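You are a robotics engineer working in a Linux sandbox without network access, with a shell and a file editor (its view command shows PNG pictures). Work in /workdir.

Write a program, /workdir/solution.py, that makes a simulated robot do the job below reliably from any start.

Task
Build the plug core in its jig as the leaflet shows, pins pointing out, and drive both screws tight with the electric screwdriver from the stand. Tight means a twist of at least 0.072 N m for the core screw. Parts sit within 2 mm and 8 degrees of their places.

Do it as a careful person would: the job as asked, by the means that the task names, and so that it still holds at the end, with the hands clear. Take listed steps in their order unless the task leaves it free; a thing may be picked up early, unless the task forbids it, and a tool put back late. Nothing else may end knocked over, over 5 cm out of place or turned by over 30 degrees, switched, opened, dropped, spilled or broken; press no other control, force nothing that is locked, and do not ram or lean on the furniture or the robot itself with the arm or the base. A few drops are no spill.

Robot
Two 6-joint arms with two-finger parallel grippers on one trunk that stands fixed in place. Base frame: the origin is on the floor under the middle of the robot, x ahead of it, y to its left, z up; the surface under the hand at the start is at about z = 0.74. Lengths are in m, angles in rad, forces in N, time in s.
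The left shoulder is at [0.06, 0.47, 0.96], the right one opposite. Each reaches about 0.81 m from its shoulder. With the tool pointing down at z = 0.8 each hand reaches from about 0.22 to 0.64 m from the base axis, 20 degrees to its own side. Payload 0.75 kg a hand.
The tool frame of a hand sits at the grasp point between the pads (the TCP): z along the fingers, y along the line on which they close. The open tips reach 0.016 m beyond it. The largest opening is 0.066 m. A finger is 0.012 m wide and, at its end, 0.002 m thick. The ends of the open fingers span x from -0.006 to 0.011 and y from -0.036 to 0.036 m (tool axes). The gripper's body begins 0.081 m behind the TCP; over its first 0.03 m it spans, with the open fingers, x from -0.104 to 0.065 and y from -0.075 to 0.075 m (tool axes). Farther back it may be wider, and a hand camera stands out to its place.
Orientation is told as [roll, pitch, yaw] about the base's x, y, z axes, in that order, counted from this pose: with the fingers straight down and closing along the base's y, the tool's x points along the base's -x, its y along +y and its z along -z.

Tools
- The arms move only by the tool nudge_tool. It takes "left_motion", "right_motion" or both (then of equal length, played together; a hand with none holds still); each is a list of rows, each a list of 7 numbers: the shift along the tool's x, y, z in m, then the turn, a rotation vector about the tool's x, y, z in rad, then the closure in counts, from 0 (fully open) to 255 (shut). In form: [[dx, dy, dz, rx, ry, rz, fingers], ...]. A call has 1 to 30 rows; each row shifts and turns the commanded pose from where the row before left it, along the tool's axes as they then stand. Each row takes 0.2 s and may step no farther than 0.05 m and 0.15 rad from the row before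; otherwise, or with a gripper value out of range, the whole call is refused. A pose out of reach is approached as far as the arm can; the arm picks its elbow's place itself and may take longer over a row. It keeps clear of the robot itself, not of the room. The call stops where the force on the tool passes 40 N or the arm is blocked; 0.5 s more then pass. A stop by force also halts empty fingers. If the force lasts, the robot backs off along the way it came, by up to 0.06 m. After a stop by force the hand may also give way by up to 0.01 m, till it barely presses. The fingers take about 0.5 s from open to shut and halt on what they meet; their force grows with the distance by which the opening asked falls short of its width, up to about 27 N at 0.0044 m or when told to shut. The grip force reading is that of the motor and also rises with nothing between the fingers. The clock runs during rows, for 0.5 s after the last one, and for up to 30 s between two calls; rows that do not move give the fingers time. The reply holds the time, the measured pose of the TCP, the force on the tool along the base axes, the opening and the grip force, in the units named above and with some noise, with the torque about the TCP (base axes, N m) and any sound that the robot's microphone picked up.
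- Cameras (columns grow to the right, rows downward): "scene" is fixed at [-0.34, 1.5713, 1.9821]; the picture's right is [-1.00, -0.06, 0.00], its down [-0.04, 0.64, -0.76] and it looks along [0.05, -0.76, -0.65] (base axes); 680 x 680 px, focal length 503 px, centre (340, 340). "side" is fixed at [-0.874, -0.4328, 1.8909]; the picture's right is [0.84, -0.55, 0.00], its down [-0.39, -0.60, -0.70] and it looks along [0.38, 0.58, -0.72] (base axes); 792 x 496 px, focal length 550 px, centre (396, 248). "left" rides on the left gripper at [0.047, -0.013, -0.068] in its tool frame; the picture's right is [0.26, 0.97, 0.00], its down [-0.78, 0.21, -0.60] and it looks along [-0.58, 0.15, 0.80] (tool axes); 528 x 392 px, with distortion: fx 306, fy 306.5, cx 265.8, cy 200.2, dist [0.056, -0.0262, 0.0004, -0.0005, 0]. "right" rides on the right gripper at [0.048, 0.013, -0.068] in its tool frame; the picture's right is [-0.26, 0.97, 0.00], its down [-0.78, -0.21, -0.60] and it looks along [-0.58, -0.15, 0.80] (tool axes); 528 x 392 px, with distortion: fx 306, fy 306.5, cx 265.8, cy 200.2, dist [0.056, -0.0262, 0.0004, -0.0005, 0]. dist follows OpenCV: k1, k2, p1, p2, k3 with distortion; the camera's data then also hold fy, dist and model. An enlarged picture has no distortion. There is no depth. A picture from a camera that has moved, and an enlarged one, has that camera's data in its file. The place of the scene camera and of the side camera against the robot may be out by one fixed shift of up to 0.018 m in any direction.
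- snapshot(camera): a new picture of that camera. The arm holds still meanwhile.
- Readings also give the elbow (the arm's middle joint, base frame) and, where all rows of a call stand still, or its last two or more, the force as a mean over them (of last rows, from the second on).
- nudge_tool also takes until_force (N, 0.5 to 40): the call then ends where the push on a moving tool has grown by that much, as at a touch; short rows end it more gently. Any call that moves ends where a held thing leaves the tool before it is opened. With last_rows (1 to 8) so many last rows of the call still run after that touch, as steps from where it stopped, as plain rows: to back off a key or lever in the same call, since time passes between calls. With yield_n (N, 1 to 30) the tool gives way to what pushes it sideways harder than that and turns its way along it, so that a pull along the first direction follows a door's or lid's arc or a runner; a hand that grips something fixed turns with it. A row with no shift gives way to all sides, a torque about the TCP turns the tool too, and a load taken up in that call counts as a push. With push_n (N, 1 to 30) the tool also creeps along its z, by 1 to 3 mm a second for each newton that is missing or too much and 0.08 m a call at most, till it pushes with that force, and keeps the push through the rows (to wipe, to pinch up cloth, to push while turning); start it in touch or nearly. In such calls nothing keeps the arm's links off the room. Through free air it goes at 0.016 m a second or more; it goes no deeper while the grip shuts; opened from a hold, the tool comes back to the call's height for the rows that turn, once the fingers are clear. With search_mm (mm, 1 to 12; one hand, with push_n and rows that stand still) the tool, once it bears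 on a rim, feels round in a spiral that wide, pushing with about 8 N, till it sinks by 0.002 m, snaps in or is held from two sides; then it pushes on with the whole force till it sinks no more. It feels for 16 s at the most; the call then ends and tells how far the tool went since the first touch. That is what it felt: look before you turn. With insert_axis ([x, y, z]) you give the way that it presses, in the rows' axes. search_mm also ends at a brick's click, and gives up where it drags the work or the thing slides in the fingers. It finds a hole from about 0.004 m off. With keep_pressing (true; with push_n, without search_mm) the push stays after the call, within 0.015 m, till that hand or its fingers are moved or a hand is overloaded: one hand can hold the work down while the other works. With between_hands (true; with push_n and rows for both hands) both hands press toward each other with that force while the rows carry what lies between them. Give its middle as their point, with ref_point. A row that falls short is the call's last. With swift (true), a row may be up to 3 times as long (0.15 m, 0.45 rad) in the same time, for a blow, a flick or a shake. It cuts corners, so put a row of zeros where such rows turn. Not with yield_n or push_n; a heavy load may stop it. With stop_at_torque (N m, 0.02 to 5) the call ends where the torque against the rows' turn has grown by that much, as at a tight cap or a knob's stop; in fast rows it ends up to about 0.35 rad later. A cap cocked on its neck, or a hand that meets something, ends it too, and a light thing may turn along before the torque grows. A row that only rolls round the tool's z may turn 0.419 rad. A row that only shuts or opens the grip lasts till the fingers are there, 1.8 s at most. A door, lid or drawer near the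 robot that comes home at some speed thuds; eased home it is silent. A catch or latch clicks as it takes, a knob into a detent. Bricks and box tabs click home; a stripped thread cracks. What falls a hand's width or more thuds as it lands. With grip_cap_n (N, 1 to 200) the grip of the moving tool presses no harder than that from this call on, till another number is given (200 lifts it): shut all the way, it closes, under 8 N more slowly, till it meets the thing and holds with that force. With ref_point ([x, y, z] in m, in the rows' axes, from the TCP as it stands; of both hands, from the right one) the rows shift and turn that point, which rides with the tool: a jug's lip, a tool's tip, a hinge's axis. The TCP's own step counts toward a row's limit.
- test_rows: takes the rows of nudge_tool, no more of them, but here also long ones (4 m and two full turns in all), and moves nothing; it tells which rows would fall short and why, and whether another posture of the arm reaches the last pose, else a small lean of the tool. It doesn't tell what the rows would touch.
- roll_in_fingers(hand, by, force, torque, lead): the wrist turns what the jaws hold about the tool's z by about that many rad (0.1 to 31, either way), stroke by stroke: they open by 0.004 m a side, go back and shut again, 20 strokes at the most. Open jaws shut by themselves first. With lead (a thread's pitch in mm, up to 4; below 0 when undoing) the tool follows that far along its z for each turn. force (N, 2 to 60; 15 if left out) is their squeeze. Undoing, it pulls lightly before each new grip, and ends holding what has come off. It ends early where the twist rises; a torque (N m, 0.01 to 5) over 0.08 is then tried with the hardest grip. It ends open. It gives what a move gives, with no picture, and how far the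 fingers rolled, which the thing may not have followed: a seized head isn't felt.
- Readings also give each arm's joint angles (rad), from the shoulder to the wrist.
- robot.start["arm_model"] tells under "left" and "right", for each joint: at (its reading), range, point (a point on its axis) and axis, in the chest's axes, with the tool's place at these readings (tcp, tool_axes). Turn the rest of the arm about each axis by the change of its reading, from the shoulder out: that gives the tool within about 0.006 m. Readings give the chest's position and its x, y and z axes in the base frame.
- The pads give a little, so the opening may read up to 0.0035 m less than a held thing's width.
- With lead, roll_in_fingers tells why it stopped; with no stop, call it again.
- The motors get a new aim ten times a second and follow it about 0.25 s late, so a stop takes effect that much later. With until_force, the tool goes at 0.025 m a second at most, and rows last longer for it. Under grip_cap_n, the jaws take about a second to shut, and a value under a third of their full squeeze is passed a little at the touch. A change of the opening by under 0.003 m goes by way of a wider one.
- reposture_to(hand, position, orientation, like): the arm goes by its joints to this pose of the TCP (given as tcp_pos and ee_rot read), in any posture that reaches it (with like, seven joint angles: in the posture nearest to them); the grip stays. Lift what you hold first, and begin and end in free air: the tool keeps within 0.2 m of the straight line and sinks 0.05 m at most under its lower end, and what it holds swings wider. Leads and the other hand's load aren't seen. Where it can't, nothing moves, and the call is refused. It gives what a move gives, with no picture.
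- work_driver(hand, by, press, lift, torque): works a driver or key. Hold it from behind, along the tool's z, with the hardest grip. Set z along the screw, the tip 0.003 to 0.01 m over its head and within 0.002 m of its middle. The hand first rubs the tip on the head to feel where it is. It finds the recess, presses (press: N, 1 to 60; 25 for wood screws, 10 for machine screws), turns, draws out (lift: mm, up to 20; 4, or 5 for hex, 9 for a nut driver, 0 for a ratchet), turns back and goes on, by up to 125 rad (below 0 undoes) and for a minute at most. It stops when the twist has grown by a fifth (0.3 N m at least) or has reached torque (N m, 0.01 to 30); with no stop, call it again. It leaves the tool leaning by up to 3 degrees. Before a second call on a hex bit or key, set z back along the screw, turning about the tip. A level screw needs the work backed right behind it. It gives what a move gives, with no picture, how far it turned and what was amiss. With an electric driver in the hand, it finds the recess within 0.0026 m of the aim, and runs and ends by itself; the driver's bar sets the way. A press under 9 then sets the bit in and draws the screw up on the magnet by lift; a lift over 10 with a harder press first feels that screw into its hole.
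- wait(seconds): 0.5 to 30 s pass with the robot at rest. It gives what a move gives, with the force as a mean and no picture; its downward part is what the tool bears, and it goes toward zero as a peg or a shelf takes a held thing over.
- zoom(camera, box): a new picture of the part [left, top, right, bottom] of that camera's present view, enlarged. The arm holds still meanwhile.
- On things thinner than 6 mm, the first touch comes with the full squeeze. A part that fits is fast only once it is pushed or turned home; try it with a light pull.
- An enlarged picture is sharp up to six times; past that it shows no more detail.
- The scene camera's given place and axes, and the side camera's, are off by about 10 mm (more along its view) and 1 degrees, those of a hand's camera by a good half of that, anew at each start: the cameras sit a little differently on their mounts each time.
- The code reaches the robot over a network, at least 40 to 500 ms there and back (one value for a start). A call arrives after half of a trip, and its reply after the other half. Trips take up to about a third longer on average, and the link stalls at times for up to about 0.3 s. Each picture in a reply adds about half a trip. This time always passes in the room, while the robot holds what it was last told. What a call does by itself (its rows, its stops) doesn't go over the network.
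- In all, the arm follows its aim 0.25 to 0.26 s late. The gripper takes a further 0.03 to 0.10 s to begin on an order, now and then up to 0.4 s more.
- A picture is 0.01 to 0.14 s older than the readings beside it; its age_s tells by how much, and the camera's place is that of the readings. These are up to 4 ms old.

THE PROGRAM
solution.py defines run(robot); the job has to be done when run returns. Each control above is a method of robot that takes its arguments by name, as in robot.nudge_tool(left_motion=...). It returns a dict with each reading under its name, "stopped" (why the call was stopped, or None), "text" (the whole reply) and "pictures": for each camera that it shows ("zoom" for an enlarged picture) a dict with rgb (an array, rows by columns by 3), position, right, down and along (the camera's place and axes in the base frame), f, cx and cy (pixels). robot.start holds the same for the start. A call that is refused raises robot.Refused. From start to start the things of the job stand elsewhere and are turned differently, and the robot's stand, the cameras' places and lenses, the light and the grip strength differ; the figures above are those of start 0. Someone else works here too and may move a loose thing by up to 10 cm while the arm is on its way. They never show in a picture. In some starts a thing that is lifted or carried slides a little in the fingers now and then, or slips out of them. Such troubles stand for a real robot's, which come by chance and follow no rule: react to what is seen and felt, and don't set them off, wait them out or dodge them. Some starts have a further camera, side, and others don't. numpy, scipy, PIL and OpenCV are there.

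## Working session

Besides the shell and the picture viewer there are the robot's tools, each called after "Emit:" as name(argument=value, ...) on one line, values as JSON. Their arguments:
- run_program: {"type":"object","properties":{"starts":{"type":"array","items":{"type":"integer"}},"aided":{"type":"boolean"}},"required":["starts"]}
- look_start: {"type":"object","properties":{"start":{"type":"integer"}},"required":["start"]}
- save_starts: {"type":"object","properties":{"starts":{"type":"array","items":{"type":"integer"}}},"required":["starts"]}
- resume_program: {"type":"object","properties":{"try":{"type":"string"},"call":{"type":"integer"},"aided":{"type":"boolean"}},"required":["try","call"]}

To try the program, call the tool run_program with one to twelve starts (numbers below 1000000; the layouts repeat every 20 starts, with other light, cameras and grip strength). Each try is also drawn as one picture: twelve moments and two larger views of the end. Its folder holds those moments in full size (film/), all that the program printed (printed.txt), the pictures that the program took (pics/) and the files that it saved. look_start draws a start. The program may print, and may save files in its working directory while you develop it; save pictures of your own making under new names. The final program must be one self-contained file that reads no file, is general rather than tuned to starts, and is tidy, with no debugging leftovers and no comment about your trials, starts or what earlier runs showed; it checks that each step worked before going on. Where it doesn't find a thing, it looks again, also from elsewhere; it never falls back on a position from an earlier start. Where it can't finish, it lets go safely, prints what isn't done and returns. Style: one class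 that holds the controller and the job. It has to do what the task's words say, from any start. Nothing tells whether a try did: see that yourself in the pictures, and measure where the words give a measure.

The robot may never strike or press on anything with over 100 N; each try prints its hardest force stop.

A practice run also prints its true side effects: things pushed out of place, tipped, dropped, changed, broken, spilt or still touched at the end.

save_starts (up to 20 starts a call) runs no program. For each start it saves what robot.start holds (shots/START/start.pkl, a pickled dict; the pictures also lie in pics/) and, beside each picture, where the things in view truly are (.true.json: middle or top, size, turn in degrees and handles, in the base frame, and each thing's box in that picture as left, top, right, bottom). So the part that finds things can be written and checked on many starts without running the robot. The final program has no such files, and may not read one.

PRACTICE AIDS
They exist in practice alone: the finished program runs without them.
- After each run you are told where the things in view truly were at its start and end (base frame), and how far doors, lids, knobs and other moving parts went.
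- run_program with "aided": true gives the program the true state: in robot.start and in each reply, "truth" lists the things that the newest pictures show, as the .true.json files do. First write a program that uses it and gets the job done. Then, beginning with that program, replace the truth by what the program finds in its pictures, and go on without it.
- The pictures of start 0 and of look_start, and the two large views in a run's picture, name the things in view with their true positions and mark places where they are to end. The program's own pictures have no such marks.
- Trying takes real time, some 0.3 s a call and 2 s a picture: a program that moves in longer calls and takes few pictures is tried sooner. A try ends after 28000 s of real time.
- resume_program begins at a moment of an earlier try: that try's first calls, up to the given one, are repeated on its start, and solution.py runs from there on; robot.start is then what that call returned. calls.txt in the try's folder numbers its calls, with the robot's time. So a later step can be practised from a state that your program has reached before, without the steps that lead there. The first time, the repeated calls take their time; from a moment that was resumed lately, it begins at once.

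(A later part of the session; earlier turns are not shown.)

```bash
            scores *= abs(ground[..., 1]) < 0.45
            fits.append((scores.max(), frame(about_z(yaw), ground.reshape(-1, 3)[scores.argmax()])))
        score, pose = max(fits, key=lambda fit: fit[0])
        if score > 0.45:
            self.note_standing("leaflet", pose)

    def survey(self):
        """Looks over the bench from above with both hands."""
        wanted = (*FIXTURES, "shell", "cover", "cutout")
        for hand in HANDS:
            self.reset_aim(hand)
        for pitch, heading in ((-8, 0), (5, 20), (-15, -20)):
            for hand, side in (("right", -1), ("left", 1)):
                for y in (0.02, 0.14, 0.26)[::-side]:
                    self.travel(hand, hand_pose((0.25, side * y, 1.04), -side * (8 + heading) * DEG, pitch * DEG))
                    if hand in self.mount or self.find_mount(hand):
                        self.scan(hand, wanted)
            self.find_leaflet()
            if all(name in self.base for name in (*FIXTURES, "leaflet")):
                break


def resting_poses(kind):
    """The ways in which a thing can lie on a floor at z = 0, with its middle over the origin."""
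    points = SHAPES[kind]["points"]
    rotations = [np.eye(3)]
    return [frame(rotation, -np.r_[(points @ rotation.T).mean(0)[:2], (points @ rotation.T)[:, 2].min()])
            for rotation in rotations]


E
cat > dev/harness.py <<'E'
# ---- development harness (not part of the final program)
import pickle, time, os, traceback
np.set_printoptions(precision=2,suppress=True,linewidth=200)
LOG=[None]; LAST=[None]; NCALL=[0]; JOB=[None]
def log(*a):
    if LOG[0] is None: LOG[0]=open('log.txt','w')
    print(f'[{NCALL[0]}]',*a,file=LOG[0],flush=True)
def ps(T): return '(%.1f %.1f %.1f | %.1f %.1f %.1f)'%(*(T[:3,3]*1000),*Rotation.from_matrix(T[:3,:3]).as_euler('xyz',degrees=True))
def ss(v): return '(%.1f %.1f %.1f | %.1f %.1f %.1f)'%tuple(v/spread(1,1,1,1,1,1))
class Counted:
    def __init__(s,r): s.r=r; s.start=r.start; s.Refused=r.Refused; s.moves=[]
    def __getattr__(s,n):
        def f(**k):
            out=getattr(s.r,n)(**k); NCALL[0]+=1
            if out.get('stopped'): log('STOPPED',out['stopped'])
            t=out['text']
            for key in ('heard','sound','microphone'):
                if key in t.lower(): i=t.lower().find(key); log('SOUND',t[max(0,i-30):i+120].replace('\n',' ')); break
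            if out.get('truth'):
                for q in out['truth']: TRUTH[q['name']]=q
                TRUTH['all']=out['truth']
            return out
        return f
TRUTH={}
_track=track
def track(picture,bodies,groups):
    out=_track(picture,bodies,groups); TRACKS.append((picture,bodies,groups,out)); return out
TRACKS=[]
def dump(tag):
    if not TRACKS: return ''
    picture,bodies,groups,out=max(TRACKS,key=lambda t:evidence(t[3][0])); TRACKS.clear()
    key=lambda m: next((k for k,v in SHAPES.items() if v is m),None) or float(np.min(abs(m['points'][:,1]))*2000-.4)
    strip=lambda B:[{**{k:v for k,v in b.items() if k!='edges'},'model':key(b['model'])} for b in B]
    with open('fits.pkl','ab') as f: pickle.dump(dict(n=NCALL[0],tag=tag,png=cv2.imencode('.jpg',picture['rgb'].astype('u1'),[1,97,cv2.IMWRITE_JPEG_SAMPLING_FACTOR,cv2.IMWRITE_JPEG_SAMPLING_FACTOR_444])[1],f=picture['f'],centre=picture['centre'],bodies=strip(bodies),groups=groups,out=strip(out[0])),f)
    return ' '.join('%s %.2f/%d %s'%(b['name'],b['match'],b['shown'],ss(out[1][b['name']]['step'])) for b in out[0] if b['fitted'])
class Dev(PlugCoreJob):
    def study(s,hand,picture,doubts,*a,**k):
        TRACKS.clear(); r=super().study(hand,picture,doubts,*a,**k); log('  study',hand[0],dump('study')); return r
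    def recognise(s,hand,wide,votes,point,name):
        TRACKS.clear(); t=time.process_time(); r=super().recognise(hand,wide,votes,point,name); log('  recognise',hand[0],name,point[:2]*1000,r,dump('recognise'),'%.1fs'%(time.process_time()-t)); return r
    def find_mount(s,hand):
        TRACKS.clear(); r=super().find_mount(hand); log('mount',hand,[('%.2f'%t[3][0][0]['match'],ss(t[3][1]['fingers']['step'])) for t in TRACKS]); dump('mount'); return r
    def send(s,hand,aims,**k):
        r=super().send(hand,aims,**k)
        with open('moves.pkl','ab') as f: pickle.dump(dict(n=NCALL[0],hand=hand,rows=len(aims),aim=s.aim[hand],u=s.joints[hand],tool=s.tool(hand),bias=s.bias[hand],F=s.reading[hand+'_contact_force'],M=s.reading[hand+'_ft_torque'],w=s.opening(hand),t=s.reading['time_s'],held=[n for n,b in s.base.items() if b==hand]),f)
        return r
    def approach(s,hand,goal,point=TIP,*a,**k):
        n=NCALL[0]; r=super().approach(hand,goal,point,*a,**k); log('  approach',NCALL[0]-n,r,ss(gap_between(s.tool(hand),goal,point))); return r
    def travel(s,hand,goal):
        r=super().travel(hand,goal); log(' travel',hand[0],s.joints[hand],ss(gap_between(s.tool(hand),goal,TIP))); return r
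    def checkpoint(s,tag):
        log('CHECKPOINT',tag,'t=%.0f'%s.reading['time_s']); d={k:v for k,v in s.__dict__.items() if k not in('robot','overviews')}; d['reading']={k:v for k,v in s.reading.items() if k!='pictures'}
        d['lens']={h:dict(s.robot.start['pictures'][h],rgb=np.zeros((392,528,0))) for h in HANDS}
        pickle.dump(d,open(f'state{NCALL[0]}.pkl','wb'))
    @classmethod
    def resume(cls,robot,run,n):
        s=cls.__new__(cls); d=pickle.load(open(f'/workdir/runs/{run}/state{n}.pkl','rb')); s.robot=Counted(robot); s.robot.start=dict(robot.start,pictures=d.pop('lens')); s.__dict__.update(d); s.overviews=[]; NCALL[0]=n; return s
    def report(s):
        for n in s.base: log('MAP',n,s.base[n],ps(s.pose_of(n)))
        for h in HANDS: log('ERR',h,s.estimate[s.slots[h]][:8]/DEG,ss(s.estimate[s.slots[h]][8:]),'bias',s.bias[h]*1000)
E
cat > dev/t1.py <<'E'
def run(robot):
    j=Dev(Counted(robot)); j.survey(); j.checkpoint('survey'); j.report()
    for q in TRUTH.values():
        if 'yaw' in q and q['name'].split()[-1] in('shell','cover','cutout','holder','tray','screwdriver','leaflet'): log('TRUE',q['name'],q['centre'],q['yaw'])
E
cat > mk <<'E'
#!/bin/bash
cd /workdir; if [ -n "$1" ]; then cat src/[a-y]_*.py dev/harness.py dev/$1.py > solution.py; else cat src/*.py > solution.py; fi; python -c "import solution"
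E
chmod +x mk; ./mk t1; df -h /workdir | tail -1
```

```text
/dev/vda        252G  1.7G   80G   2% /
```

Emit:
run_program(starts=[3], aided=true)

```text
start 3: the program ran to its end; ended at 58 s after 38 calls; force stops 0; side effects: none; picture: runs/011_start3/film.png
truly, at the start (base frame, m): core shell middle [0.394, 0.273, 0.75], turned -95.0 degrees; core cover middle [0.379, 0.154, 0.752], turned -170.0 degrees; thermal cutout middle [0.465, 0.01, 0.748], turned 13.0 degrees; prong carrier middle [0.304, -0.173, 0.752], turned -83.0 degrees; electric cross screwdriver middle [0.439, -0.18, 0.899], turned -90.0 degrees; shell tray middle [0.39, 0.227, 0.747], turned -95.0 degrees; core leaflet middle [0.635, -0.005, 0.873], turned -89.0 degrees; core parts holder middle [0.328, -0.183, 0.745], turned -83.0 degrees
truly, at the end (base frame, m): core shell middle [0.394, 0.273, 0.75], turned -95.0 degrees; core cover middle [0.379, 0.154, 0.752], turned -170.0 degrees; contact fork middle [0.343, -0.129, 0.752], turned -83.0 degrees; contact fork middle [0.35, -0.18, 0.752], turned -83.0 degrees; divider middle [0.356, -0.234, 0.752], turned -83.0 degrees; thermal cutout middle [0.465, 0.01, 0.748], turned 13.0 degrees; prong carrier middle [0.304, -0.173, 0.752], turned -83.0 degrees; core screw middle [0.31, -0.217, 0.755], turned -83.0 degrees; core screw middle [0.314, -0.249, 0.755], turned -83.0 degrees; electric cross screwdriver middle [0.439, -0.18, 0.899], turned -90.0 degrees; core parts holder middle [0.328, -0.183, 0.745], turned -83.0 degrees; shell tray middle [0.39, 0.227, 0.747], turned -95.0 degrees; housing tray middle [0.44, -0.75, 0.747], turned -90.0 degrees; gasket middle [0.398, -0.792, 0.747], turned -90.0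 degrees; plug shroud middle [0.481, -0.793, 0.77], turned -90.0 degrees; core leaflet middle [0.635, -0.005, 0.873], turned -89.0 degrees
truly, parts that move: way bar (green end pushed in: it drives in; red: o slides from -5 (shut) to 5 (open) mm: 5 at the start, 5 to 5 on the way, 5 at the end
```

```bash
cd /workdir && cut -c1-220 runs/011*/log.txt
```

```text
[5]  travel r [1.11 0.78 0.54 0.12 1.9  1.01] (-1.1 1.0 0.3 | -0.1 0.1 0.1)
[9] mount right [('1.00', '(6.2 7.1 -1.8 | -0.4 -0.1 -0.0)'), ('0.89', '(6.5 7.1 -2.6 | -0.5 0.1 -0.0)')]
[11]   recognise r holder [ 322.97 -171.72] True holder 1.00/665 (-0.6 0.9 1.6 | 1.0 1.9 5.7) 0.2s
[11]   recognise r tray [410.9  129.82] False  0.0s
[12]   recognise r jig [362.44  41.13] True jig 1.00/1057 (0.3 2.1 -4.4 | 0.4 -0.3 -1.1) 0.3s
[12]   recognise r shell [365.73  64.23] False  0.1s
[12]   recognise r shell [394.06 141.21] False  0.1s
[12]   recognise r shell [663.4 -36.9] False  0.1s
[12]   recognise r cover [365.73  64.23] False  0.1s
[12]   recognise r cover [394.06 141.21] False  0.1s
[12]   recognise r cover [663.4 -36.9] False  0.1s
[13]   recognise r cutout [458.42   9.27] True cutout 1.00/325 (-4.5 1.9 -7.3 | 1.1 5.0 -19.3) 0.1s
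[14]  travel r [0.99 0.35 1.2  0.08 1.65 0.85] (-1.1 -2.8 -2.5 | -0.3 0.5 -0.2)
[15]   study r holder 1.00/450 (-1.4 1.6 1.2 | 1.1 0.2 -0.3)
[16]   recognise r stand [ 402.68 -179.36] True stand 0.97/642 (1.7 3.9 -9.3 | -0.8 -0.1 -0.6) 0.2s
[17]   recognise r shell [ 701.75 -143.07] False shell 0.46/810 (-7.8 -2.1 3.4 | -1.8 8.5 2.6) 0.6s
[17]   recognise r shell [701.3  -12.78] False  0.1s
[18]   recognise r shell [653.65 -57.56] False shell 0.30/796 (-6.5 -10.6 -17.4 | 0.4 -0.5 0.2) 0.5s
[19]   recognise r cover [ 700.39 -142.96] False cover 0.45/770 (-9.2 1.2 6.5 | -1.3 -8.7 -14.4) 0.4s
[20]   recognise r cover [653.7  -57.91] False cover 0.40/812 (-55.8 -10.0 -8.2 | 2.8 7.9 11.4) 0.6s
[20]   recognise r cover [701.34 -13.14] False  0.1s
[21]  travel r [0.77 0.03 1.57 0.06 1.61 0.64] (-0.9 -0.2 -1.1 | -0.1 0.6 0.1)
[22]   study r holder 1.00/420 (-0.8 1.7 1.1 | 0.6 0.2 -0.0)
[22]   study r stand 1.00/372 (-0.8 0.3 0.6 | -0.1 0.8 0.2)
[22]   recognise r shell [ 490.44 -188.51] False  0.1s
[22]   recognise r shell [ 708.63 -160.36] False  0.1s
[23]   recognise r shell [581.48 -50.37] False shell 0.29/851 (5.6 -23.0 -12.5 | -4.2 0.8 -10.3) 0.6s
[23]   recognise r cover [ 490.24 -188.62] False  0.1s
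[23]   recognise r cover [ 708.34 -160.5 ] False  0.1s
[24]   recognise r cover [581.24 -50.54] False cover 0.26/858 (-10.8 21.5 -9.5 | 0.8 -0.8 -17.7) 0.5s
[26]  travel l [-0.76  0.04  1.59 -0.08  1.64 -0.62] (0.0 -1.5 2.6 | -0.2 -0.3 0.0)
[30] mount left [('0.99', '(-2.2 1.1 -4.9 | -0.3 0.2 0.3)'), ('0.98', '(-2.1 1.1 -5.0 | -0.2 0.4 0.3)')]
[32]   recognise l tray [398.28 238.53] True tray 0.89/768 (-0.4 -3.1 0.2 | 1.2 3.7 2.3) 0.2s
[33]   recognise l shell [398.14 268.49] True shell 0.98/2201 (0.6 -1.7 -0.5 | 0.2 1.6 5.3) 0.5s
[34]   recognise l cover [371.61 140.91] True cover 0.84/891 (0.8 -1.9 -2.1 | -0.5 -0.1 4.9) 0.7s
[35]  travel l [-0.98  0.34  1.22 -0.05  1.69 -0.86] (0.2 -2.3 1.5 | -0.3 -0.1 -0.0)
[36]   study l tray 0.95/569 (-1.2 8.3 -0.1 | 2.0 1.0 0.6)
[36]   study l jig 0.99/322 (12.2 -1.5 1.8 | -0.2 0.7 -1.8)
[37]  travel l [-1.13  0.78  0.53 -0.05  1.93 -0.96] (1.4 -0.5 0.0 | -0.2 0.1 0.2)
[38]   study l tray 0.92/498 (-1.6 2.0 0.2 | 1.3 1.2 0.1)
[38]   study l jig 1.00/455 (-1.0 0.4 0.2 | 0.1 0.1 0.1)
[38] CHECKPOINT survey t=58
[38] MAP holder None (320.6 -188.5 740.1 | 0.0 0.0 -84.3)
[38] MAP jig None (368.0 34.1 740.0 | 0.0 0.0 -90.9)
[38] MAP cutout None (462.5 2.6 738.3 | 0.0 0.0 -169.4)
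[38] MAP stand None (432.8 -187.8 740.0 | 0.0 0.0 -91.1)
[38] MAP driver stand (432.8 -187.8 746.0 | 0.0 0.0 -91.1)
[38] MAP tray None (390.3 220.0 740.0 | 0.0 0.0 -95.7)
[38] MAP shell None (396.3 272.1 743.2 | 0.0 0.0 -95.9)
[38] MAP cover None (382.4 148.6 743.4 | 0.0 0.0 -171.1)
[38] MAP leaflet None (540.0 -20.0 740.0 | 0.0 0.0 -88.5)
[38] ERR left [ 0.56  0.2  -0.15 -3.7  -1.46 -2.84  0.5  -0.02] (-0.0 0.2 -0.0 | 0.2 0.0 -0.1) bias [ -3.89   4.95 -11.07  -0.97   2.    -2.19]
[38] ERR right [-0.83 -0.13  0.89  0.29  1.27 -0.74 -0.27  0.14] (-0.0 -0.3 0.2 | -0.1 0.1 -0.0) bias [-4.02  2.07  7.2   0.01  0.67 -1.25]
[38] TRUE core shell [0.394, 0.273, 0.75] -95.0
[38] TRUE core cover [0.379, 0.154, 0.752] -170.0
[38] TRUE thermal cutout [0.465, 0.01, 0.748] 13.0
[38] TRUE electric cross screwdriver [0.439, -0.18, 0.899] -90.0
[38] TRUE shell tray [0.39, 0.227, 0.747] -95.0
[38] TRUE core leaflet [0.635, -0.005, 0.873] -89.0
[38] TRUE core parts holder [0.328, -0.183, 0.745] -83.0
[38] TRUE strip parts tray [0.345, 0.565, 0.747] -90.0
[38] TRUE housing tray [0.44, -0.75, 0.747] -90.0
```

```bash
cd /workdir && ls && ls src dev runs && cat mk && wc -l src/* dev/harness.py && cat src/a_geom.py src/b_shapes.py
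```

```text
dev
mk
pics
runs
shots
solution.py
src
start0
v
dev:
base.py
bk.py
e2.py
e3.py
e4.py
e5.py
e6.py
e7.py
e8.py
fing.pkl
harness.py
kin.py
m1.py
m10.py
m11.py
m12.py
m13.py
m14.py
m2.py
m3.py
m4.py
m5.py
m6.py
m7.py
m8.py
m9.py
mod.py
mont.py
standv.pkl
t1.py
top.py
util.py

runs:
002_start16
003_start7
004_start7
005_start7
006_start7
007_start0
007_start1
007_start10
007_start2
007_start3
007_start4
007_start5
007_start6
007_start8
007_start9
008_start7
009_start7
010_start7
011_start3

src:
a_geom.py
b_shapes.py
c_vision.py
d_arm.py
e_job.py
#!/bin/bash
cd /workdir; if [ -n "$1" ]; then cat src/[a-y]_*.py dev/harness.py dev/$1.py > solution.py; else cat src/*.py > solution.py; fi; python -c "import solution"
  163 src/a_geom.py
   93 src/b_shapes.py
  294 src/c_vision.py
  166 src/d_arm.py
  452 src/e_job.py
   60 dev/harness.py
 1228 total
"""Builds the plug core in its jig and drives both screws.

The arms are soft and their readings are off by millimetres and degrees, so every fine move is
steered by the hand's own camera: solid models of the parts are fitted to the edges in its picture.
Lengths are in metres, except that shapes are written down in millimetres.
"""
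import itertools

import cv2
import numpy as np
from scipy.spatial.transform import Rotation

MM = 0.001
DEG = np.pi / 180
HANDS = ("left", "right")
TABLE = 0.74
UP = np.array([0.0, 0.0, 1.0])
FINGERS_DOWN = np.diag([-1.0, 1.0, -1.0])


# ---------------------------------------------------------------- poses

def frame(rotation=None, position=(0, 0, 0)):
    pose = np.eye(4)
    if rotation is not None:
        pose[:3, :3] = rotation
    pose[:3, 3] = position
    return pose


def inverse(pose):
    return frame(pose[:3, :3].T, -pose[:3, :3].T @ pose[:3, 3])


def about_y(angle):
    c, s = np.cos(angle), np.sin(angle)
    return np.array([[c, 0, s], [0, 1, 0], [-s, 0, c]])


def about_z(angle):
    c, s = np.cos(angle), np.sin(angle)
    return np.array([[c, -s, 0], [s, c, 0], [0, 0, 1]])


def turn(vector):
    return Rotation.from_rotvec(vector).as_matrix()


def turn_vector(rotation):
    return Rotation.from_matrix(rotation).as_rotvec()


def apply(pose, points):
    return np.asarray(points) @ pose[:3, :3].T + pose[:3, 3]


def shifted(pose, shift):
    return frame(pose[:3, :3], pose[:3, 3] + shift)


def moved(pose, step):
    """The pose after a shift and a turn (six numbers) along its own axes."""
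    return pose @ frame(turn(step[3:]), step[:3])


def step_between(start, end):
    """The six numbers by which `moved` leads from start to end."""
    change = inverse(start) @ end
    return np.r_[change[:3, 3], turn_vector(change[:3, :3])]


def yaw_of(pose):
    return np.arctan2(pose[1, 0], pose[0, 0])


def wrapped(angle):
    return (angle + np.pi) % (2 * np.pi) - np.pi


def length(vector):
    return np.linalg.norm(vector, axis=-1)


def unit(vector):
    return vector / np.maximum(length(vector), 1e-12)[..., None]


def spread(x, y, z, roll, pitch, yaw):
    """Six standard deviations of a pose, given in millimetres and degrees."""
    return np.array([x * MM, y * MM, z * MM, roll * DEG, pitch * DEG, yaw * DEG])


# ---------------------------------------------------------------- solids

def arc(radius, start=0, end=360, centre=(0, 0), count=24):
    angles = np.linspace(start, end, count, endpoint=end - start != 360) * DEG
    return np.c_[np.cos(angles), np.sin(angles)] * radius + centre


def box(x0, x1, y0, y1, radius=0):
    if not radius:
        return np.array([(x1, y1), (x0, y1), (x0, y0), (x1, y0)], float)
    corners = box(x0 + radius, x1 - radius, y0 + radius, y1 - radius)
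    return np.vstack([arc(radius, 90 * k, 90 * k + 90, c, 5) for k, c in enumerate(corners)])


def keyhole(radius, nose, half_width):
    angle = np.arcsin(half_width / radius) / DEG
    return np.vstack([arc(radius, angle, 360 - angle, count=36), (nose, -half_width), (nose, half_width)])


def prism(outline, z0, z1, colour, top=None, pockets=(), wall=None, trust=(1, 1, 0.3), pose=None):
    """Faces and edges of an upright solid with an anticlockwise outline.

    `top` is the upper outline where it differs, a pocket is (outline, height of its floor, shade),
    and `trust` weighs the upper, upright and lower edges as evidence in a picture.
    """
    pose = np.eye(4) if pose is None else pose
    colour = np.array(colour, float)
    wall = 0.6 * colour if wall is None else np.array(wall, float)
    axis = pose[:3, 2]
    faces, edges = [], []

    def ring(points, z):
        return apply(pose, np.c_[points, np.full(len(points), z)] * MM)

    def add_walls(low, high, shade, weights):
        normals = unit(np.cross(np.roll(high, -1, 0) - low, high - np.roll(low, -1, 0)))
        for i in range(len(low)):
            j = (i + 1) % len(low)
            faces.append(([np.array([low[i], low[j], high[j], high[i]])], normals[i], shade))
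            edges.append((high[i], high[j], axis, normals[i], weights[0]))
            edges.append((low[i], high[i], normals[i - 1], normals[i], weights[1]))
            edges.append((low[i], low[j], -axis, normals[i], weights[2]))

    foot, lid = ring(outline, z0), [ring(outline if top is None else top, z1)]
    add_walls(foot, lid[0], wall, trust)
    for rim, floor, shade in pockets:
        lid.append(ring(rim[::-1], z1))
        add_walls(ring(rim[::-1], floor), lid[-1], shade * colour, (trust[0], 0, 0))
        faces.append(([ring(rim, floor)], axis, shade * colour))
    faces += [(lid, axis, colour), ([foot], -axis, wall)]
    return faces, [edge for edge in edges if edge[4] > 0]


def solid(*prisms):
    """Several prisms as one model, in arrays."""
    faces = [face for part in prisms for face in part[0]]
    edges = [edge for part in prisms for edge in part[1]]
    loops, count = [], 0
    for face in faces:
        ends = count + np.cumsum([0] + [len(loop) for loop in face[0]])
        loops.append([slice(a, b) for a, b in zip(ends, ends[1:])])
        count = ends[-1]
    model = {"points": np.vstack([loop for face in faces for loop in face[0]]), "loops": loops,
             "centre": np.array([face[0][0].mean(0) for face in faces]),
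             "normal": np.array([face[1] for face in faces]),
             "colour": np.array([face[2] for face in faces])}
    for k, key in enumerate(("start", "end", "one side", "other side", "trust")):
        model[key] = np.array([edge[k] for edge in edges])
    return model


# ---------------------------------------------------------------- the things of the job

GREEN, BLUE, ORANGE, RED = (62, 110, 88), (60, 105, 220), (225, 100, 55), (205, 45, 40)
BLACK, GREY, STEEL, PALE = (45, 45, 46), (112, 118, 126), (175, 180, 182), (205, 208, 200)
IVORY, BRASS = (245, 242, 220), (225, 195, 105)

JIG_FLOOR, SHELL_FLANGE, SHELL_TOP, SLOT_FLOOR, STAND_TOP = 10.0, 8.5, 12.0, 6.0, 70.0
SCREW_HOLE = 16.5


def at(x, y, z):
    return frame(None, np.array([x, y, z]) * MM)


def jig_shape():
    rear = np.vstack([(-14.1, 31.1), box(-36.2, 0, -31.1, 31.1, 5)[5:15], (-14.1, -31.1),
                      arc(25.6, 236.5, 123.5, count=14)])
    corners = box(0, 46.3, -31.1, 31.1, 5)
    front = np.vstack([(14.1, -31.1), corners[15:], corners[:5], (14.1, 31.1), arc(25.6, 56.5, 29.3, count=4),
                       (35.6, 12.5), (35.6, -12.5), arc(25.6, -29.3, -56.5, count=4)])
    return solid(prism(box(-62, 62, -46, 46, 5), 0, JIG_FLOOR, STEEL, wall=GREEN, trust=(0.5, 0, 0)),
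                 *[prism(pad, JIG_FLOOR, JIG_FLOOR + 6, IVORY, trust=(1, 0, 0)) for pad in (rear, front)])


def shell_shape():
    slots = [box(-5.45, 17.35, 4.25, 9.3), box(-5.45, 17.35, -9.3, -4.25), box(-7.95, 18.85, -2.05, 2.05),
             box(-18.4, -9.7, -6.35, 6.35), box(20.65, 32.4, -8.9, 8.9),
             arc(2.75, centre=(0, SCREW_HOLE), count=16), arc(2.75, centre=(0, -SCREW_HOLE), count=16)]
    return solid(prism(keyhole(25, 35, 12), 0, SHELL_FLANGE, 0.75 * np.array(GREY)),
                 prism(keyhole(22, 35, 12), SHELL_FLANGE, SHELL_TOP, GREY, wall=0.5 * np.array(GREY),
                       pockets=[(slot, SLOT_FLOOR, 0.3) for slot in slots], trust=(1, 1, 0)))


def cover_shape():
    holes = [(arc(2.95, centre=(0, y), count=16), 14.5, 0.3) for y in (SCREW_HOLE, -SCREW_HOLE)]
    return solid(prism(arc(25, 30, 330, count=36), 0, 14, GREY, trust=(0, 1, 0.3)),
                 prism(keyhole(25, 32.9, 11.1), 14, 16, GREY, pockets=holes))


def fork_shape():
    return solid(*[prism(box(x0, x1, -2, 2), 0, height, BRASS, trust=(1, 0.3, 0.3))
                   for x0, x1, height in ((-11, -3, 16), (-3, 3, 10), (3, 11, 16))])


def carrier_shape():
    pins = [prism(box(5.5, 23.5, y - 0.75, y + 0.75), 7, 13, PALE, trust=(1, 0, 0)) for y in (-6.35, 6.35)]
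    return solid(prism(box(-5.5, 5.5, -8.5, 8.5), 0, 16, 1.3 * np.array(BLACK)), *pins)


def screw_shape():
    return solid(prism(arc(2.5, count=16), 0, 16, BLACK, wall=BLACK),
                 prism(arc(4.3), 16, 21, BLACK, wall=BLACK, trust=(1, 1, 1)))


def driver_shape():
    return solid(prism(arc(3.2, count=12), 0, 86, STEEL),
                 prism(arc(7), 86, 94, BLACK, top=arc(14), wall=BLACK),
                 prism(arc(14), 94, 110, BLACK, wall=BLACK),
                 prism(box(-21, 21, -21, 21, 6), 110, 220, BLACK, wall=BLACK, trust=(1, 1, 1)),
                 prism(box(-4, 4, -30, -13), 98, 106, RED, wall=RED, trust=(1, 1, 1)))


def finger_section(z, opening, side):
    """The outline of one finger at the height z of the tool's frame."""
    x0, x1, inner, outer = (np.interp(z, (-81, -50, -30, 15.5), row) for row in
                            ((-30, -23.1, -16.3, -0.8), (22, 22.2, 18.2, 9.1), (4, 5, 4.4, 0.2), (28, 28, 21.7, 1.7)))
    return box(x0, x1, *sorted(side * (opening / 2 + y) for y in (inner, outer)))


def fingers_shape(opening):
    return solid(*[prism(finger_section(z0, opening, side), z0, z1, BLACK, top=finger_section(z1, opening, side),
                         wall=BLACK, trust=(trust, trust, 0))
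                   for side in (1, -1) for z0, z1, trust in ((-30, 15.5, 1), (-50, -30, 0), (-70, -50, 0))])


SHAPES = {
    "jig": jig_shape(), "shell": shell_shape(), "cover": cover_shape(), "fork": fork_shape(),
    "carrier": carrier_shape(), "screw": screw_shape(), "driver": driver_shape(),
    "divider": solid(prism(box(-13, 13, -1.5, 1.5), 0, 16, 1.3 * np.array(BLACK))),
    "cutout": solid(prism(box(-4, 4, -6, 6), 0, 16, IVORY, wall=0.7 * np.array(IVORY), trust=(1, 1, 1))),
    "holder": solid(prism(box(-82, 82, -41.85, 41.85, 7.8), 0, 10, ORANGE, wall=0.4 * np.array(ORANGE))),
    "tray": solid(prism(box(-105, 105, -55, 55, 12), 0, 14, BLUE, pockets=[(box(-102, 102, -52, 52, 9), 4, 0.95)])),
    "stand": solid(prism(box(-52, 52, -35.4, 35.4), 0, STAND_TOP, PALE, wall=0.72 * np.array(PALE),
                         pockets=[(arc(5.3, count=16), 6, 0.3)], trust=(1, 1, 0.5)),
                   prism(box(-72, 72, -10, 10), 0, 5, STEEL, trust=(0, 0, 0))),
    "leaflet": solid(prism(box(-210, 210, 0, 193), 0, 265, PALE, top=box(-210, 210, 130, 140), wall=PALE)),
}


def kind_of(name):
    return name.split()[-1]
```

```bash
cd /workdir && cat src/c_vision.py
```

```text
# ---------------------------------------------------------------- pictures

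NEAR = 0.01


def project(picture, points):
    """Pixels of points given in the camera's frame."""
    return points[..., :2] / np.maximum(points[..., 2:], 1e-4) * picture["f"] + picture["centre"]


def sight_lines(picture, pixels):
    flat = (np.asarray(pixels, float) - picture["centre"]) / picture["f"]
    return np.concatenate([flat, np.ones_like(flat[..., :1])], -1)


def as_picture(reply):
    return {"rgb": reply["rgb"].astype(np.float32), "f": reply["f"],
            "centre": np.array([reply["cx"], reply["cy"]]) - 0.5}


def shrunk(picture, factor):
    rgb = cv2.resize(picture["rgb"], None, fx=1 / factor, fy=1 / factor, interpolation=cv2.INTER_AREA)
    return {"rgb": rgb, "f": picture["f"] / factor, "centre": (picture["centre"] + 0.5) / factor - 0.5}


def sample(image, pixels, mode=cv2.INTER_LINEAR):
    grid = np.asarray(pixels, np.float32).reshape(len(pixels), -1, 2)
    values = cv2.remap(image, grid, None, mode, borderMode=cv2.BORDER_REPLICATE)
    return values.reshape(np.shape(pixels)[:-1] + image.shape[2:])


def in_front(loop):
    """The part of a polygon that lies in front of the camera."""
    kept = []
    for a, b in zip(loop, np.roll(loop, -1, 0)):
        if a[2] >= NEAR:
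            kept.append(a)
        if (a[2] >= NEAR) != (b[2] >= NEAR):
            kept.append(a + (b - a) * (NEAR - a[2]) / (b[2] - a[2]))
    return np.array(kept).reshape(-1, 3)


def render(picture, bodies, ground):
    """Flat colours, inverse depth and body number at each pixel, for bodies posed in the camera's frame."""
    height, width = picture["rgb"].shape[:2]
    nearness = np.zeros((height, width), np.float32)
    face_at = np.zeros((height, width), np.int32)
    colours, owners = [ground], [-1]
    across = ((np.arange(width) - picture["centre"][0]) / picture["f"]).astype(np.float32)
    down = ((np.arange(height) - picture["centre"][1]) / picture["f"]).astype(np.float32)
    for number, body in enumerate(bodies):
        model, pose = body["model"], body["pose"]
        points = apply(pose, model["points"])
        pixels = project(picture, points)
        normals = model["normal"] @ pose[:3, :3].T
        offsets = np.sum(normals * apply(pose, model["centre"]), 1)
        cut = points[:, 2].min() < NEAR
        for face in np.flatnonzero(offsets < -1e-6):
            loops = [project(picture, in_front(points[s])) if cut else pixels[s] for s in model["loops"][face]]
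            if not len(loops[0]):
                continue
            x0, y0 = np.maximum(loops[0].min(0), 0).astype(int)
            x1, y1 = np.minimum(loops[0].max(0) + 2, (width, height)).astype(int)
            if x0 >= x1 or y0 >= y1:
                continue
            mask = np.zeros((y1 - y0, x1 - x0), np.uint8)
            cv2.fillPoly(mask, [((p - (x0, y0)) * 16).astype(np.int32) for p in loops if len(p)], 1, shift=4)
            a, b, c = (normals[face] / offsets[face]).tolist()
            depths = np.maximum(points[model["loops"][face][0], 2], NEAR)
            plane = np.clip(a * across[x0:x1] + (b * down[y0:y1, None] + c), 1 / depths.max(), 1 / depths.min())
            nearer = (mask > 0) & (plane > nearness[y0:y1, x0:x1])
            nearness[y0:y1, x0:x1][nearer] = plane[nearer]
            face_at[y0:y1, x0:x1][nearer] = len(colours)
            colours.append(model["colour"][face])
            owners.append(number)
    return np.array(colours, np.float32)[face_at], nearness, np.array(owners, np.float32)[face_at]


def visible_edges(picture, body, drawing, spacing=5.0):
    """Points on the body's edges that should show, with the change of colour expected across each."""
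    colours, nearness, _ = drawing
    model, pose = body["model"], body["pose"]
    start, end = apply(pose, model["start"]), apply(pose, model["end"])
    facing = [np.sum(model[side] @ pose[:3, :3].T * (start + end), 1) < 0 for side in ("one side", "other side")]
    sharp = np.sum(model["one side"] * model["other side"], 1) < 0.75
    shown = (facing[0] != facing[1]) | (facing[0] & facing[1] & sharp)
    lengths = np.minimum(length(project(picture, end) - project(picture, start)), 600) * shown
    ends = np.cumsum(lengths)
    along = np.arange(spacing / 2, ends[-1], spacing)
    edge = np.searchsorted(ends, along)
    share = ((ends[edge] - along) / lengths[edge])[:, None]
    local = model["start"][edge] * share + model["end"][edge] * (1 - share)
    points = apply(pose, local)
    pixels = project(picture, points)
    tangent = unit(project(picture, points + 0.01 * (end - start)[edge]) - pixels)
    normal = tangent[:, ::-1] * (1, -1)
    found = {"local": local, "pixel": pixels, "normal": normal, "trust": model["trust"][edge],
             "change": np.zeros_like(local)}
    if not len(local):
        return found
    sides = pixels[:, None] + normal[:, None] * np.array([-1.6, 1.6])[:, None]
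    colour = sample(colours, sides, cv2.INTER_NEAREST)
    change = colour[:, 1] - colour[:, 0]
    nearest = 1 / np.maximum(sample(nearness, sides, cv2.INTER_NEAREST).min(1), 1e-3)
    keep = (length(change) > 0.15 * length(colour.mean(1)) + 6) & (points[:, 2] > NEAR)
    keep &= points[:, 2] < nearest * (1 + 3 / picture["f"]) + 0.5 * MM
    keep &= np.all((pixels > 3) & (pixels < np.array(colours.shape[1::-1]) - 4), 1)
    found["change"] = unit(change)
    return {key: value[keep] for key, value in found.items()}


def edge_candidates(picture, edges, reach):
    """For each edge point the offsets (pixels along its normal) and strengths of the likeliest edges."""
    offsets = np.arange(-reach - 2, reach + 3)
    normal = edges["normal"][:, None]
    line = edges["pixel"][:, None] + normal * offsets[:, None]
    profile = sum(sample(picture["rgb"], line + k * normal[..., ::-1] * (1, -1)) for k in (-2, -1, 0, 1, 2)) / 5
    slope = profile[:, 2:] - profile[:, :-2]
    rise = np.einsum("nkc,nc->nk", slope, edges["change"])
    before, here, after = rise[:, :-2], rise[:, 1:-1], rise[:, 2:]
    contrast = np.maximum(here, 0) ** 2 / (length(slope[:, 1:-1]) + 1) / (length(profile[:, 2:-2]) + 60)
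    strength = np.where((here > before) & (here >= after), contrast ** 2 / (contrast ** 2 + 0.06 ** 2), 0)
    place = offsets[2:-2] + 0.5 * (after - before) / np.maximum(2 * here - before - after, 1e-6)
    best = np.argsort(-strength, 1)[:, :4]
    return np.clip(np.take_along_axis(place, best, 1), -99, 99), np.take_along_axis(strength, best, 1)


def edge_jacobian(picture, points, normal, pose):
    """How far edge points move along their normals (pixels) per step of the pose that carries them."""
    pull = np.c_[normal, -np.sum(normal * points[:, :2], 1) / points[:, 2]] * picture["f"] / points[:, 2:]
    return np.hstack([pull @ pose[:3, :3], np.cross(points - pose[:3, 3], pull) @ pose[:3, :3]])


def refine(picture, bodies, groups, ground, reaches=(10, 4)):
    """Fits bodies to the picture's edges, moving them in place.

    A group has a `pose` (camera frame), the `spread` by which that may be off and the `step` taken
    so far; it carries all bodies that list it in their `groups`, and all groups that list it too.
    Each fitted body gets `match`, the share of its edges found, and `shown`, their length in pixels.
    """
    names = list(groups)
    stiffness = np.concatenate([groups[name]["spread"] for name in names]) ** -2.0
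    fitted = [body for body in bodies if body.get("fitted", body["groups"])]
    for reach in reaches:
        drawing = render(picture, bodies, ground)
        parts = []
        for number, body in enumerate(fitted):
            edges = body["edges"] = visible_edges(picture, body, drawing)
            body["match"], body["shown"] = 0.0, 5.0 * edges["trust"].sum()
            if len(edges["trust"]):
                points = apply(body["pose"], edges["local"])
                rows = [edge_jacobian(picture, points, edges["normal"], groups[name]["pose"])
                        * (name in body["groups"]) for name in names]
                parts.append((np.hstack(rows), *edge_candidates(picture, edges, reach), edges["trust"],
                              np.full(len(points), number)))
        if not parts:
            return
        rows, places, strengths, trust, owner = map(np.concatenate, zip(*parts))
        taken = np.concatenate([groups[name]["step"] for name in names])
        step = np.zeros(len(taken))
        for width in np.geomspace(0.6 * reach, max(0.9, 0.15 * reach), 12):
            odds = strengths * np.exp(-0.5 * ((places - (rows @ step)[:, None]) / width) ** 2)
            total = odds.sum(1) + 1e-9
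            weight = trust * total / (total + 0.15) / 1.5 ** 2
            normal = rows.T @ (rows * weight[:, None]) + np.diag(stiffness)
            step = np.linalg.solve(normal, rows.T @ (weight * (odds * places).sum(1) / total) - stiffness * taken)
        hit = np.minimum(1, 3 * strengths * np.exp(-0.5 * ((places - (rows @ step)[:, None]) / 1.3) ** 2)).max(1)
        for number in np.unique(owner):
            fitted[number]["match"] = np.average(hit[owner == number], weights=trust[owner == number])
        covariance = np.linalg.inv(normal)
        for k, name in enumerate(names):
            groups[name]["doubt"] = covariance[6 * k:6 * k + 6, 6 * k:6 * k + 6]
            move_group(bodies, groups, name, step[6 * k:6 * k + 6])


def move_group(bodies, groups, name, step):
    group = groups[name]
    change = moved(group["pose"], step) @ inverse(group["pose"])
    group["step"] = group["step"] + step
    for item in [*bodies, *groups.values()]:
        if item is group or name in item.get("groups", ()):
            item["pose"] = change @ item["pose"]


def slopes_of(picture, margin):
    """Colour gradients (rows by columns by 6), evened out for contrast, with a blank margin round them."""
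    rgb = cv2.GaussianBlur(picture["rgb"], (0, 0), 0.8)
    slopes = np.concatenate([cv2.Sobel(rgb, -1, 1, 0), cv2.Sobel(rgb, -1, 0, 1)], 2)
    slopes /= (length(slopes) + 0.25 * (length(rgb) + 60))[..., None]
    return np.pad(slopes, ((margin, margin), (margin, margin), (0, 0)))


def best_shift(picture, bodies, groups, name, ground, reach, trials=((0, 0, 0, 0, 0, 0),)):
    """Slides a group over the picture by up to `reach` pixels, after each trial step.

    Returns how well its edges fit at best, and the step that brings it there.
    """
    drawing = render(picture, bodies, ground)
    members = [(body["pose"], visible_edges(picture, body, drawing, 2.0))
               for body in bodies if name in body["groups"] and body.get("fitted", True)]
    points = np.vstack([apply(pose, edges["local"]) for pose, edges in members])
    if len(points) < 8:
        return 0.0, np.zeros(6)
    few = slice(None, None, 1 + len(points) // 300)
    normal, change, trust = (np.concatenate([edges[key] for _, edges in members])[few]
                             for key in ("normal", "change", "trust"))
    wanted = (normal[:, :, None] * change[:, None, :]).reshape(-1, 6).astype(np.float32)
    slopes = slopes_of(picture, reach)
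    pose, size = groups[name]["pose"], 2 * reach + 1
    offsets = np.stack(np.meshgrid(np.arange(size), np.arange(size)), -1) - reach
    best = (-1.0, None)
    for trial in trials:
        tried = moved(pose, np.array(trial, float))
        there = apply(tried @ inverse(pose), points[few])
        pixels = np.clip(np.rint(project(picture, there)).astype(int), 0, np.array(picture["rgb"].shape[1::-1]) - 1)
        votes = sum(weight * np.maximum(slopes[y:y + size, x:x + size] @ want, 0) ** 2
                    for (x, y), want, weight in zip(pixels, wanted, trust.tolist())) / trust.sum()
        votes = votes * (1 - 0.12 * (length(offsets) / reach) ** 2)
        if votes.max() > best[0]:
            middle = there.mean(0)
            sight = sight_lines(picture, project(picture, middle) + offsets.reshape(-1, 2)[votes.argmax()])
            best = (float(votes.max()), step_between(pose, shifted(tried, sight * middle[2] - middle)))
    return best


def copies(bodies, groups):
    return [dict(body) for body in bodies], {name: dict(group) for name, group in groups.items()}


def evidence(bodies):
    """The length of edges found, less a penalty for those missed, in pixels."""
    return sum(body["shown"] * (body["match"] - 0.5) for body in bodies if body["fitted"])


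def track(picture, bodies, groups):
    """The bodies and groups fitted to the picture; a group that fits badly is sought farther off."""
    def settled(scene):
        refine(shrunk(picture, 2), *scene, GREEN, (8, 4))
        refine(picture, *scene, GREEN, (5, 3))
        return scene

    best = settled(copies(bodies, groups))
    small = shrunk(picture, 3)
    for number, name in enumerate(groups):
        if all(body["match"] > 0.85 for body in best[0] if body["name"] == name):
            continue
        scene = copies(*best) if number else copies(bodies, groups)
        move_group(*scene, name, -scene[1][name]["step"])
        doubt, distance = groups[name]["spread"], length(groups[name]["pose"][:3, 3])
        reach = int(np.clip(3 * doubt[:3].max() / distance * small["f"], 3, 60))
        trials = np.outer((0, -1, 1), doubt * (np.arange(6) == 3 + doubt[3:].argmax()))
        move_group(*scene, name, best_shift(small, *scene, name, GREEN, reach, trials)[1])
        best = max(best, settled(scene), key=lambda fit: evidence(fit[0]))
    return best


def colour_masks(picture):
    """Where the picture shows each colour of the job, judged against the green of the table."""
    def shades(rgb):
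        return cv2.split(cv2.cvtColor(rgb, cv2.COLOR_RGB2HSV))

    rgb = cv2.GaussianBlur(picture["rgb"], (0, 0), 0.7)
    hue, depth, value = shades(rgb)
    table = (abs(hue - 155) < 35) & (depth > 0.2) & (value > 45)
    if table.mean() > 0.03:
        hue, depth, value = shades(rgb * np.float32(GREEN / np.median(rgb[table], 0)))
    return {"green": (abs(hue - 155) < 25) & (depth > 0.22) & (value > 55),
            "blue": (abs(hue - 222) < 22) & (depth > 0.45) & (value > 70),
            "orange": (abs(hue - 15) < 13) & (depth > 0.45) & (value > 110),
            "red": (abs(hue - 180) > 167) & (depth > 0.45) & (value > 90),
            "brass": (abs(hue - 60) < 33) & (depth > 0.3) & (value > 70),
            "pale": (depth < 0.2) & (value > 145),
            "grey": (depth < np.where(abs(hue - 222) < 30, 0.42, 0.2)) & (value < 190),
            "black": (depth < 0.35) & (value < 70)}


def outline_fits(picture, votes, model, poses, reach):
    """Slides the model's outline in each pose over a map of votes; the poses so found, best first."""
    middle = model["points"].mean(0)
    centre = apply(poses[0], middle)
    scale = 24 * centre[2] / picture["f"] / length(model["points"] - middle).max()
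    slack = int(reach / centre[2] * picture["f"] * scale) + 1
    corner = project(picture, centre) * scale - 32
    window = {"rgb": np.zeros((64, 64, 3)), "f": picture["f"] * scale, "centre": picture["centre"] * scale - corner}
    votes = cv2.warpAffine(votes, np.c_[np.eye(2) * scale, slack - corner], (64 + 2 * slack,) * 2)
    fits = []
    for pose in poses:
        outline = render(window, [{"model": model, "pose": pose}], GREEN)[2] + 1
        _, score, _, place = cv2.minMaxLoc(cv2.matchTemplate(votes, outline, cv2.TM_CCORR))
        shift = (np.array(place) - slack) * centre[2] / window["f"]
        fits.append((score / max(outline.sum(), 1), shifted(pose, np.r_[shift, 0])))
    return sorted(fits, key=lambda fit: -fit[0])
```

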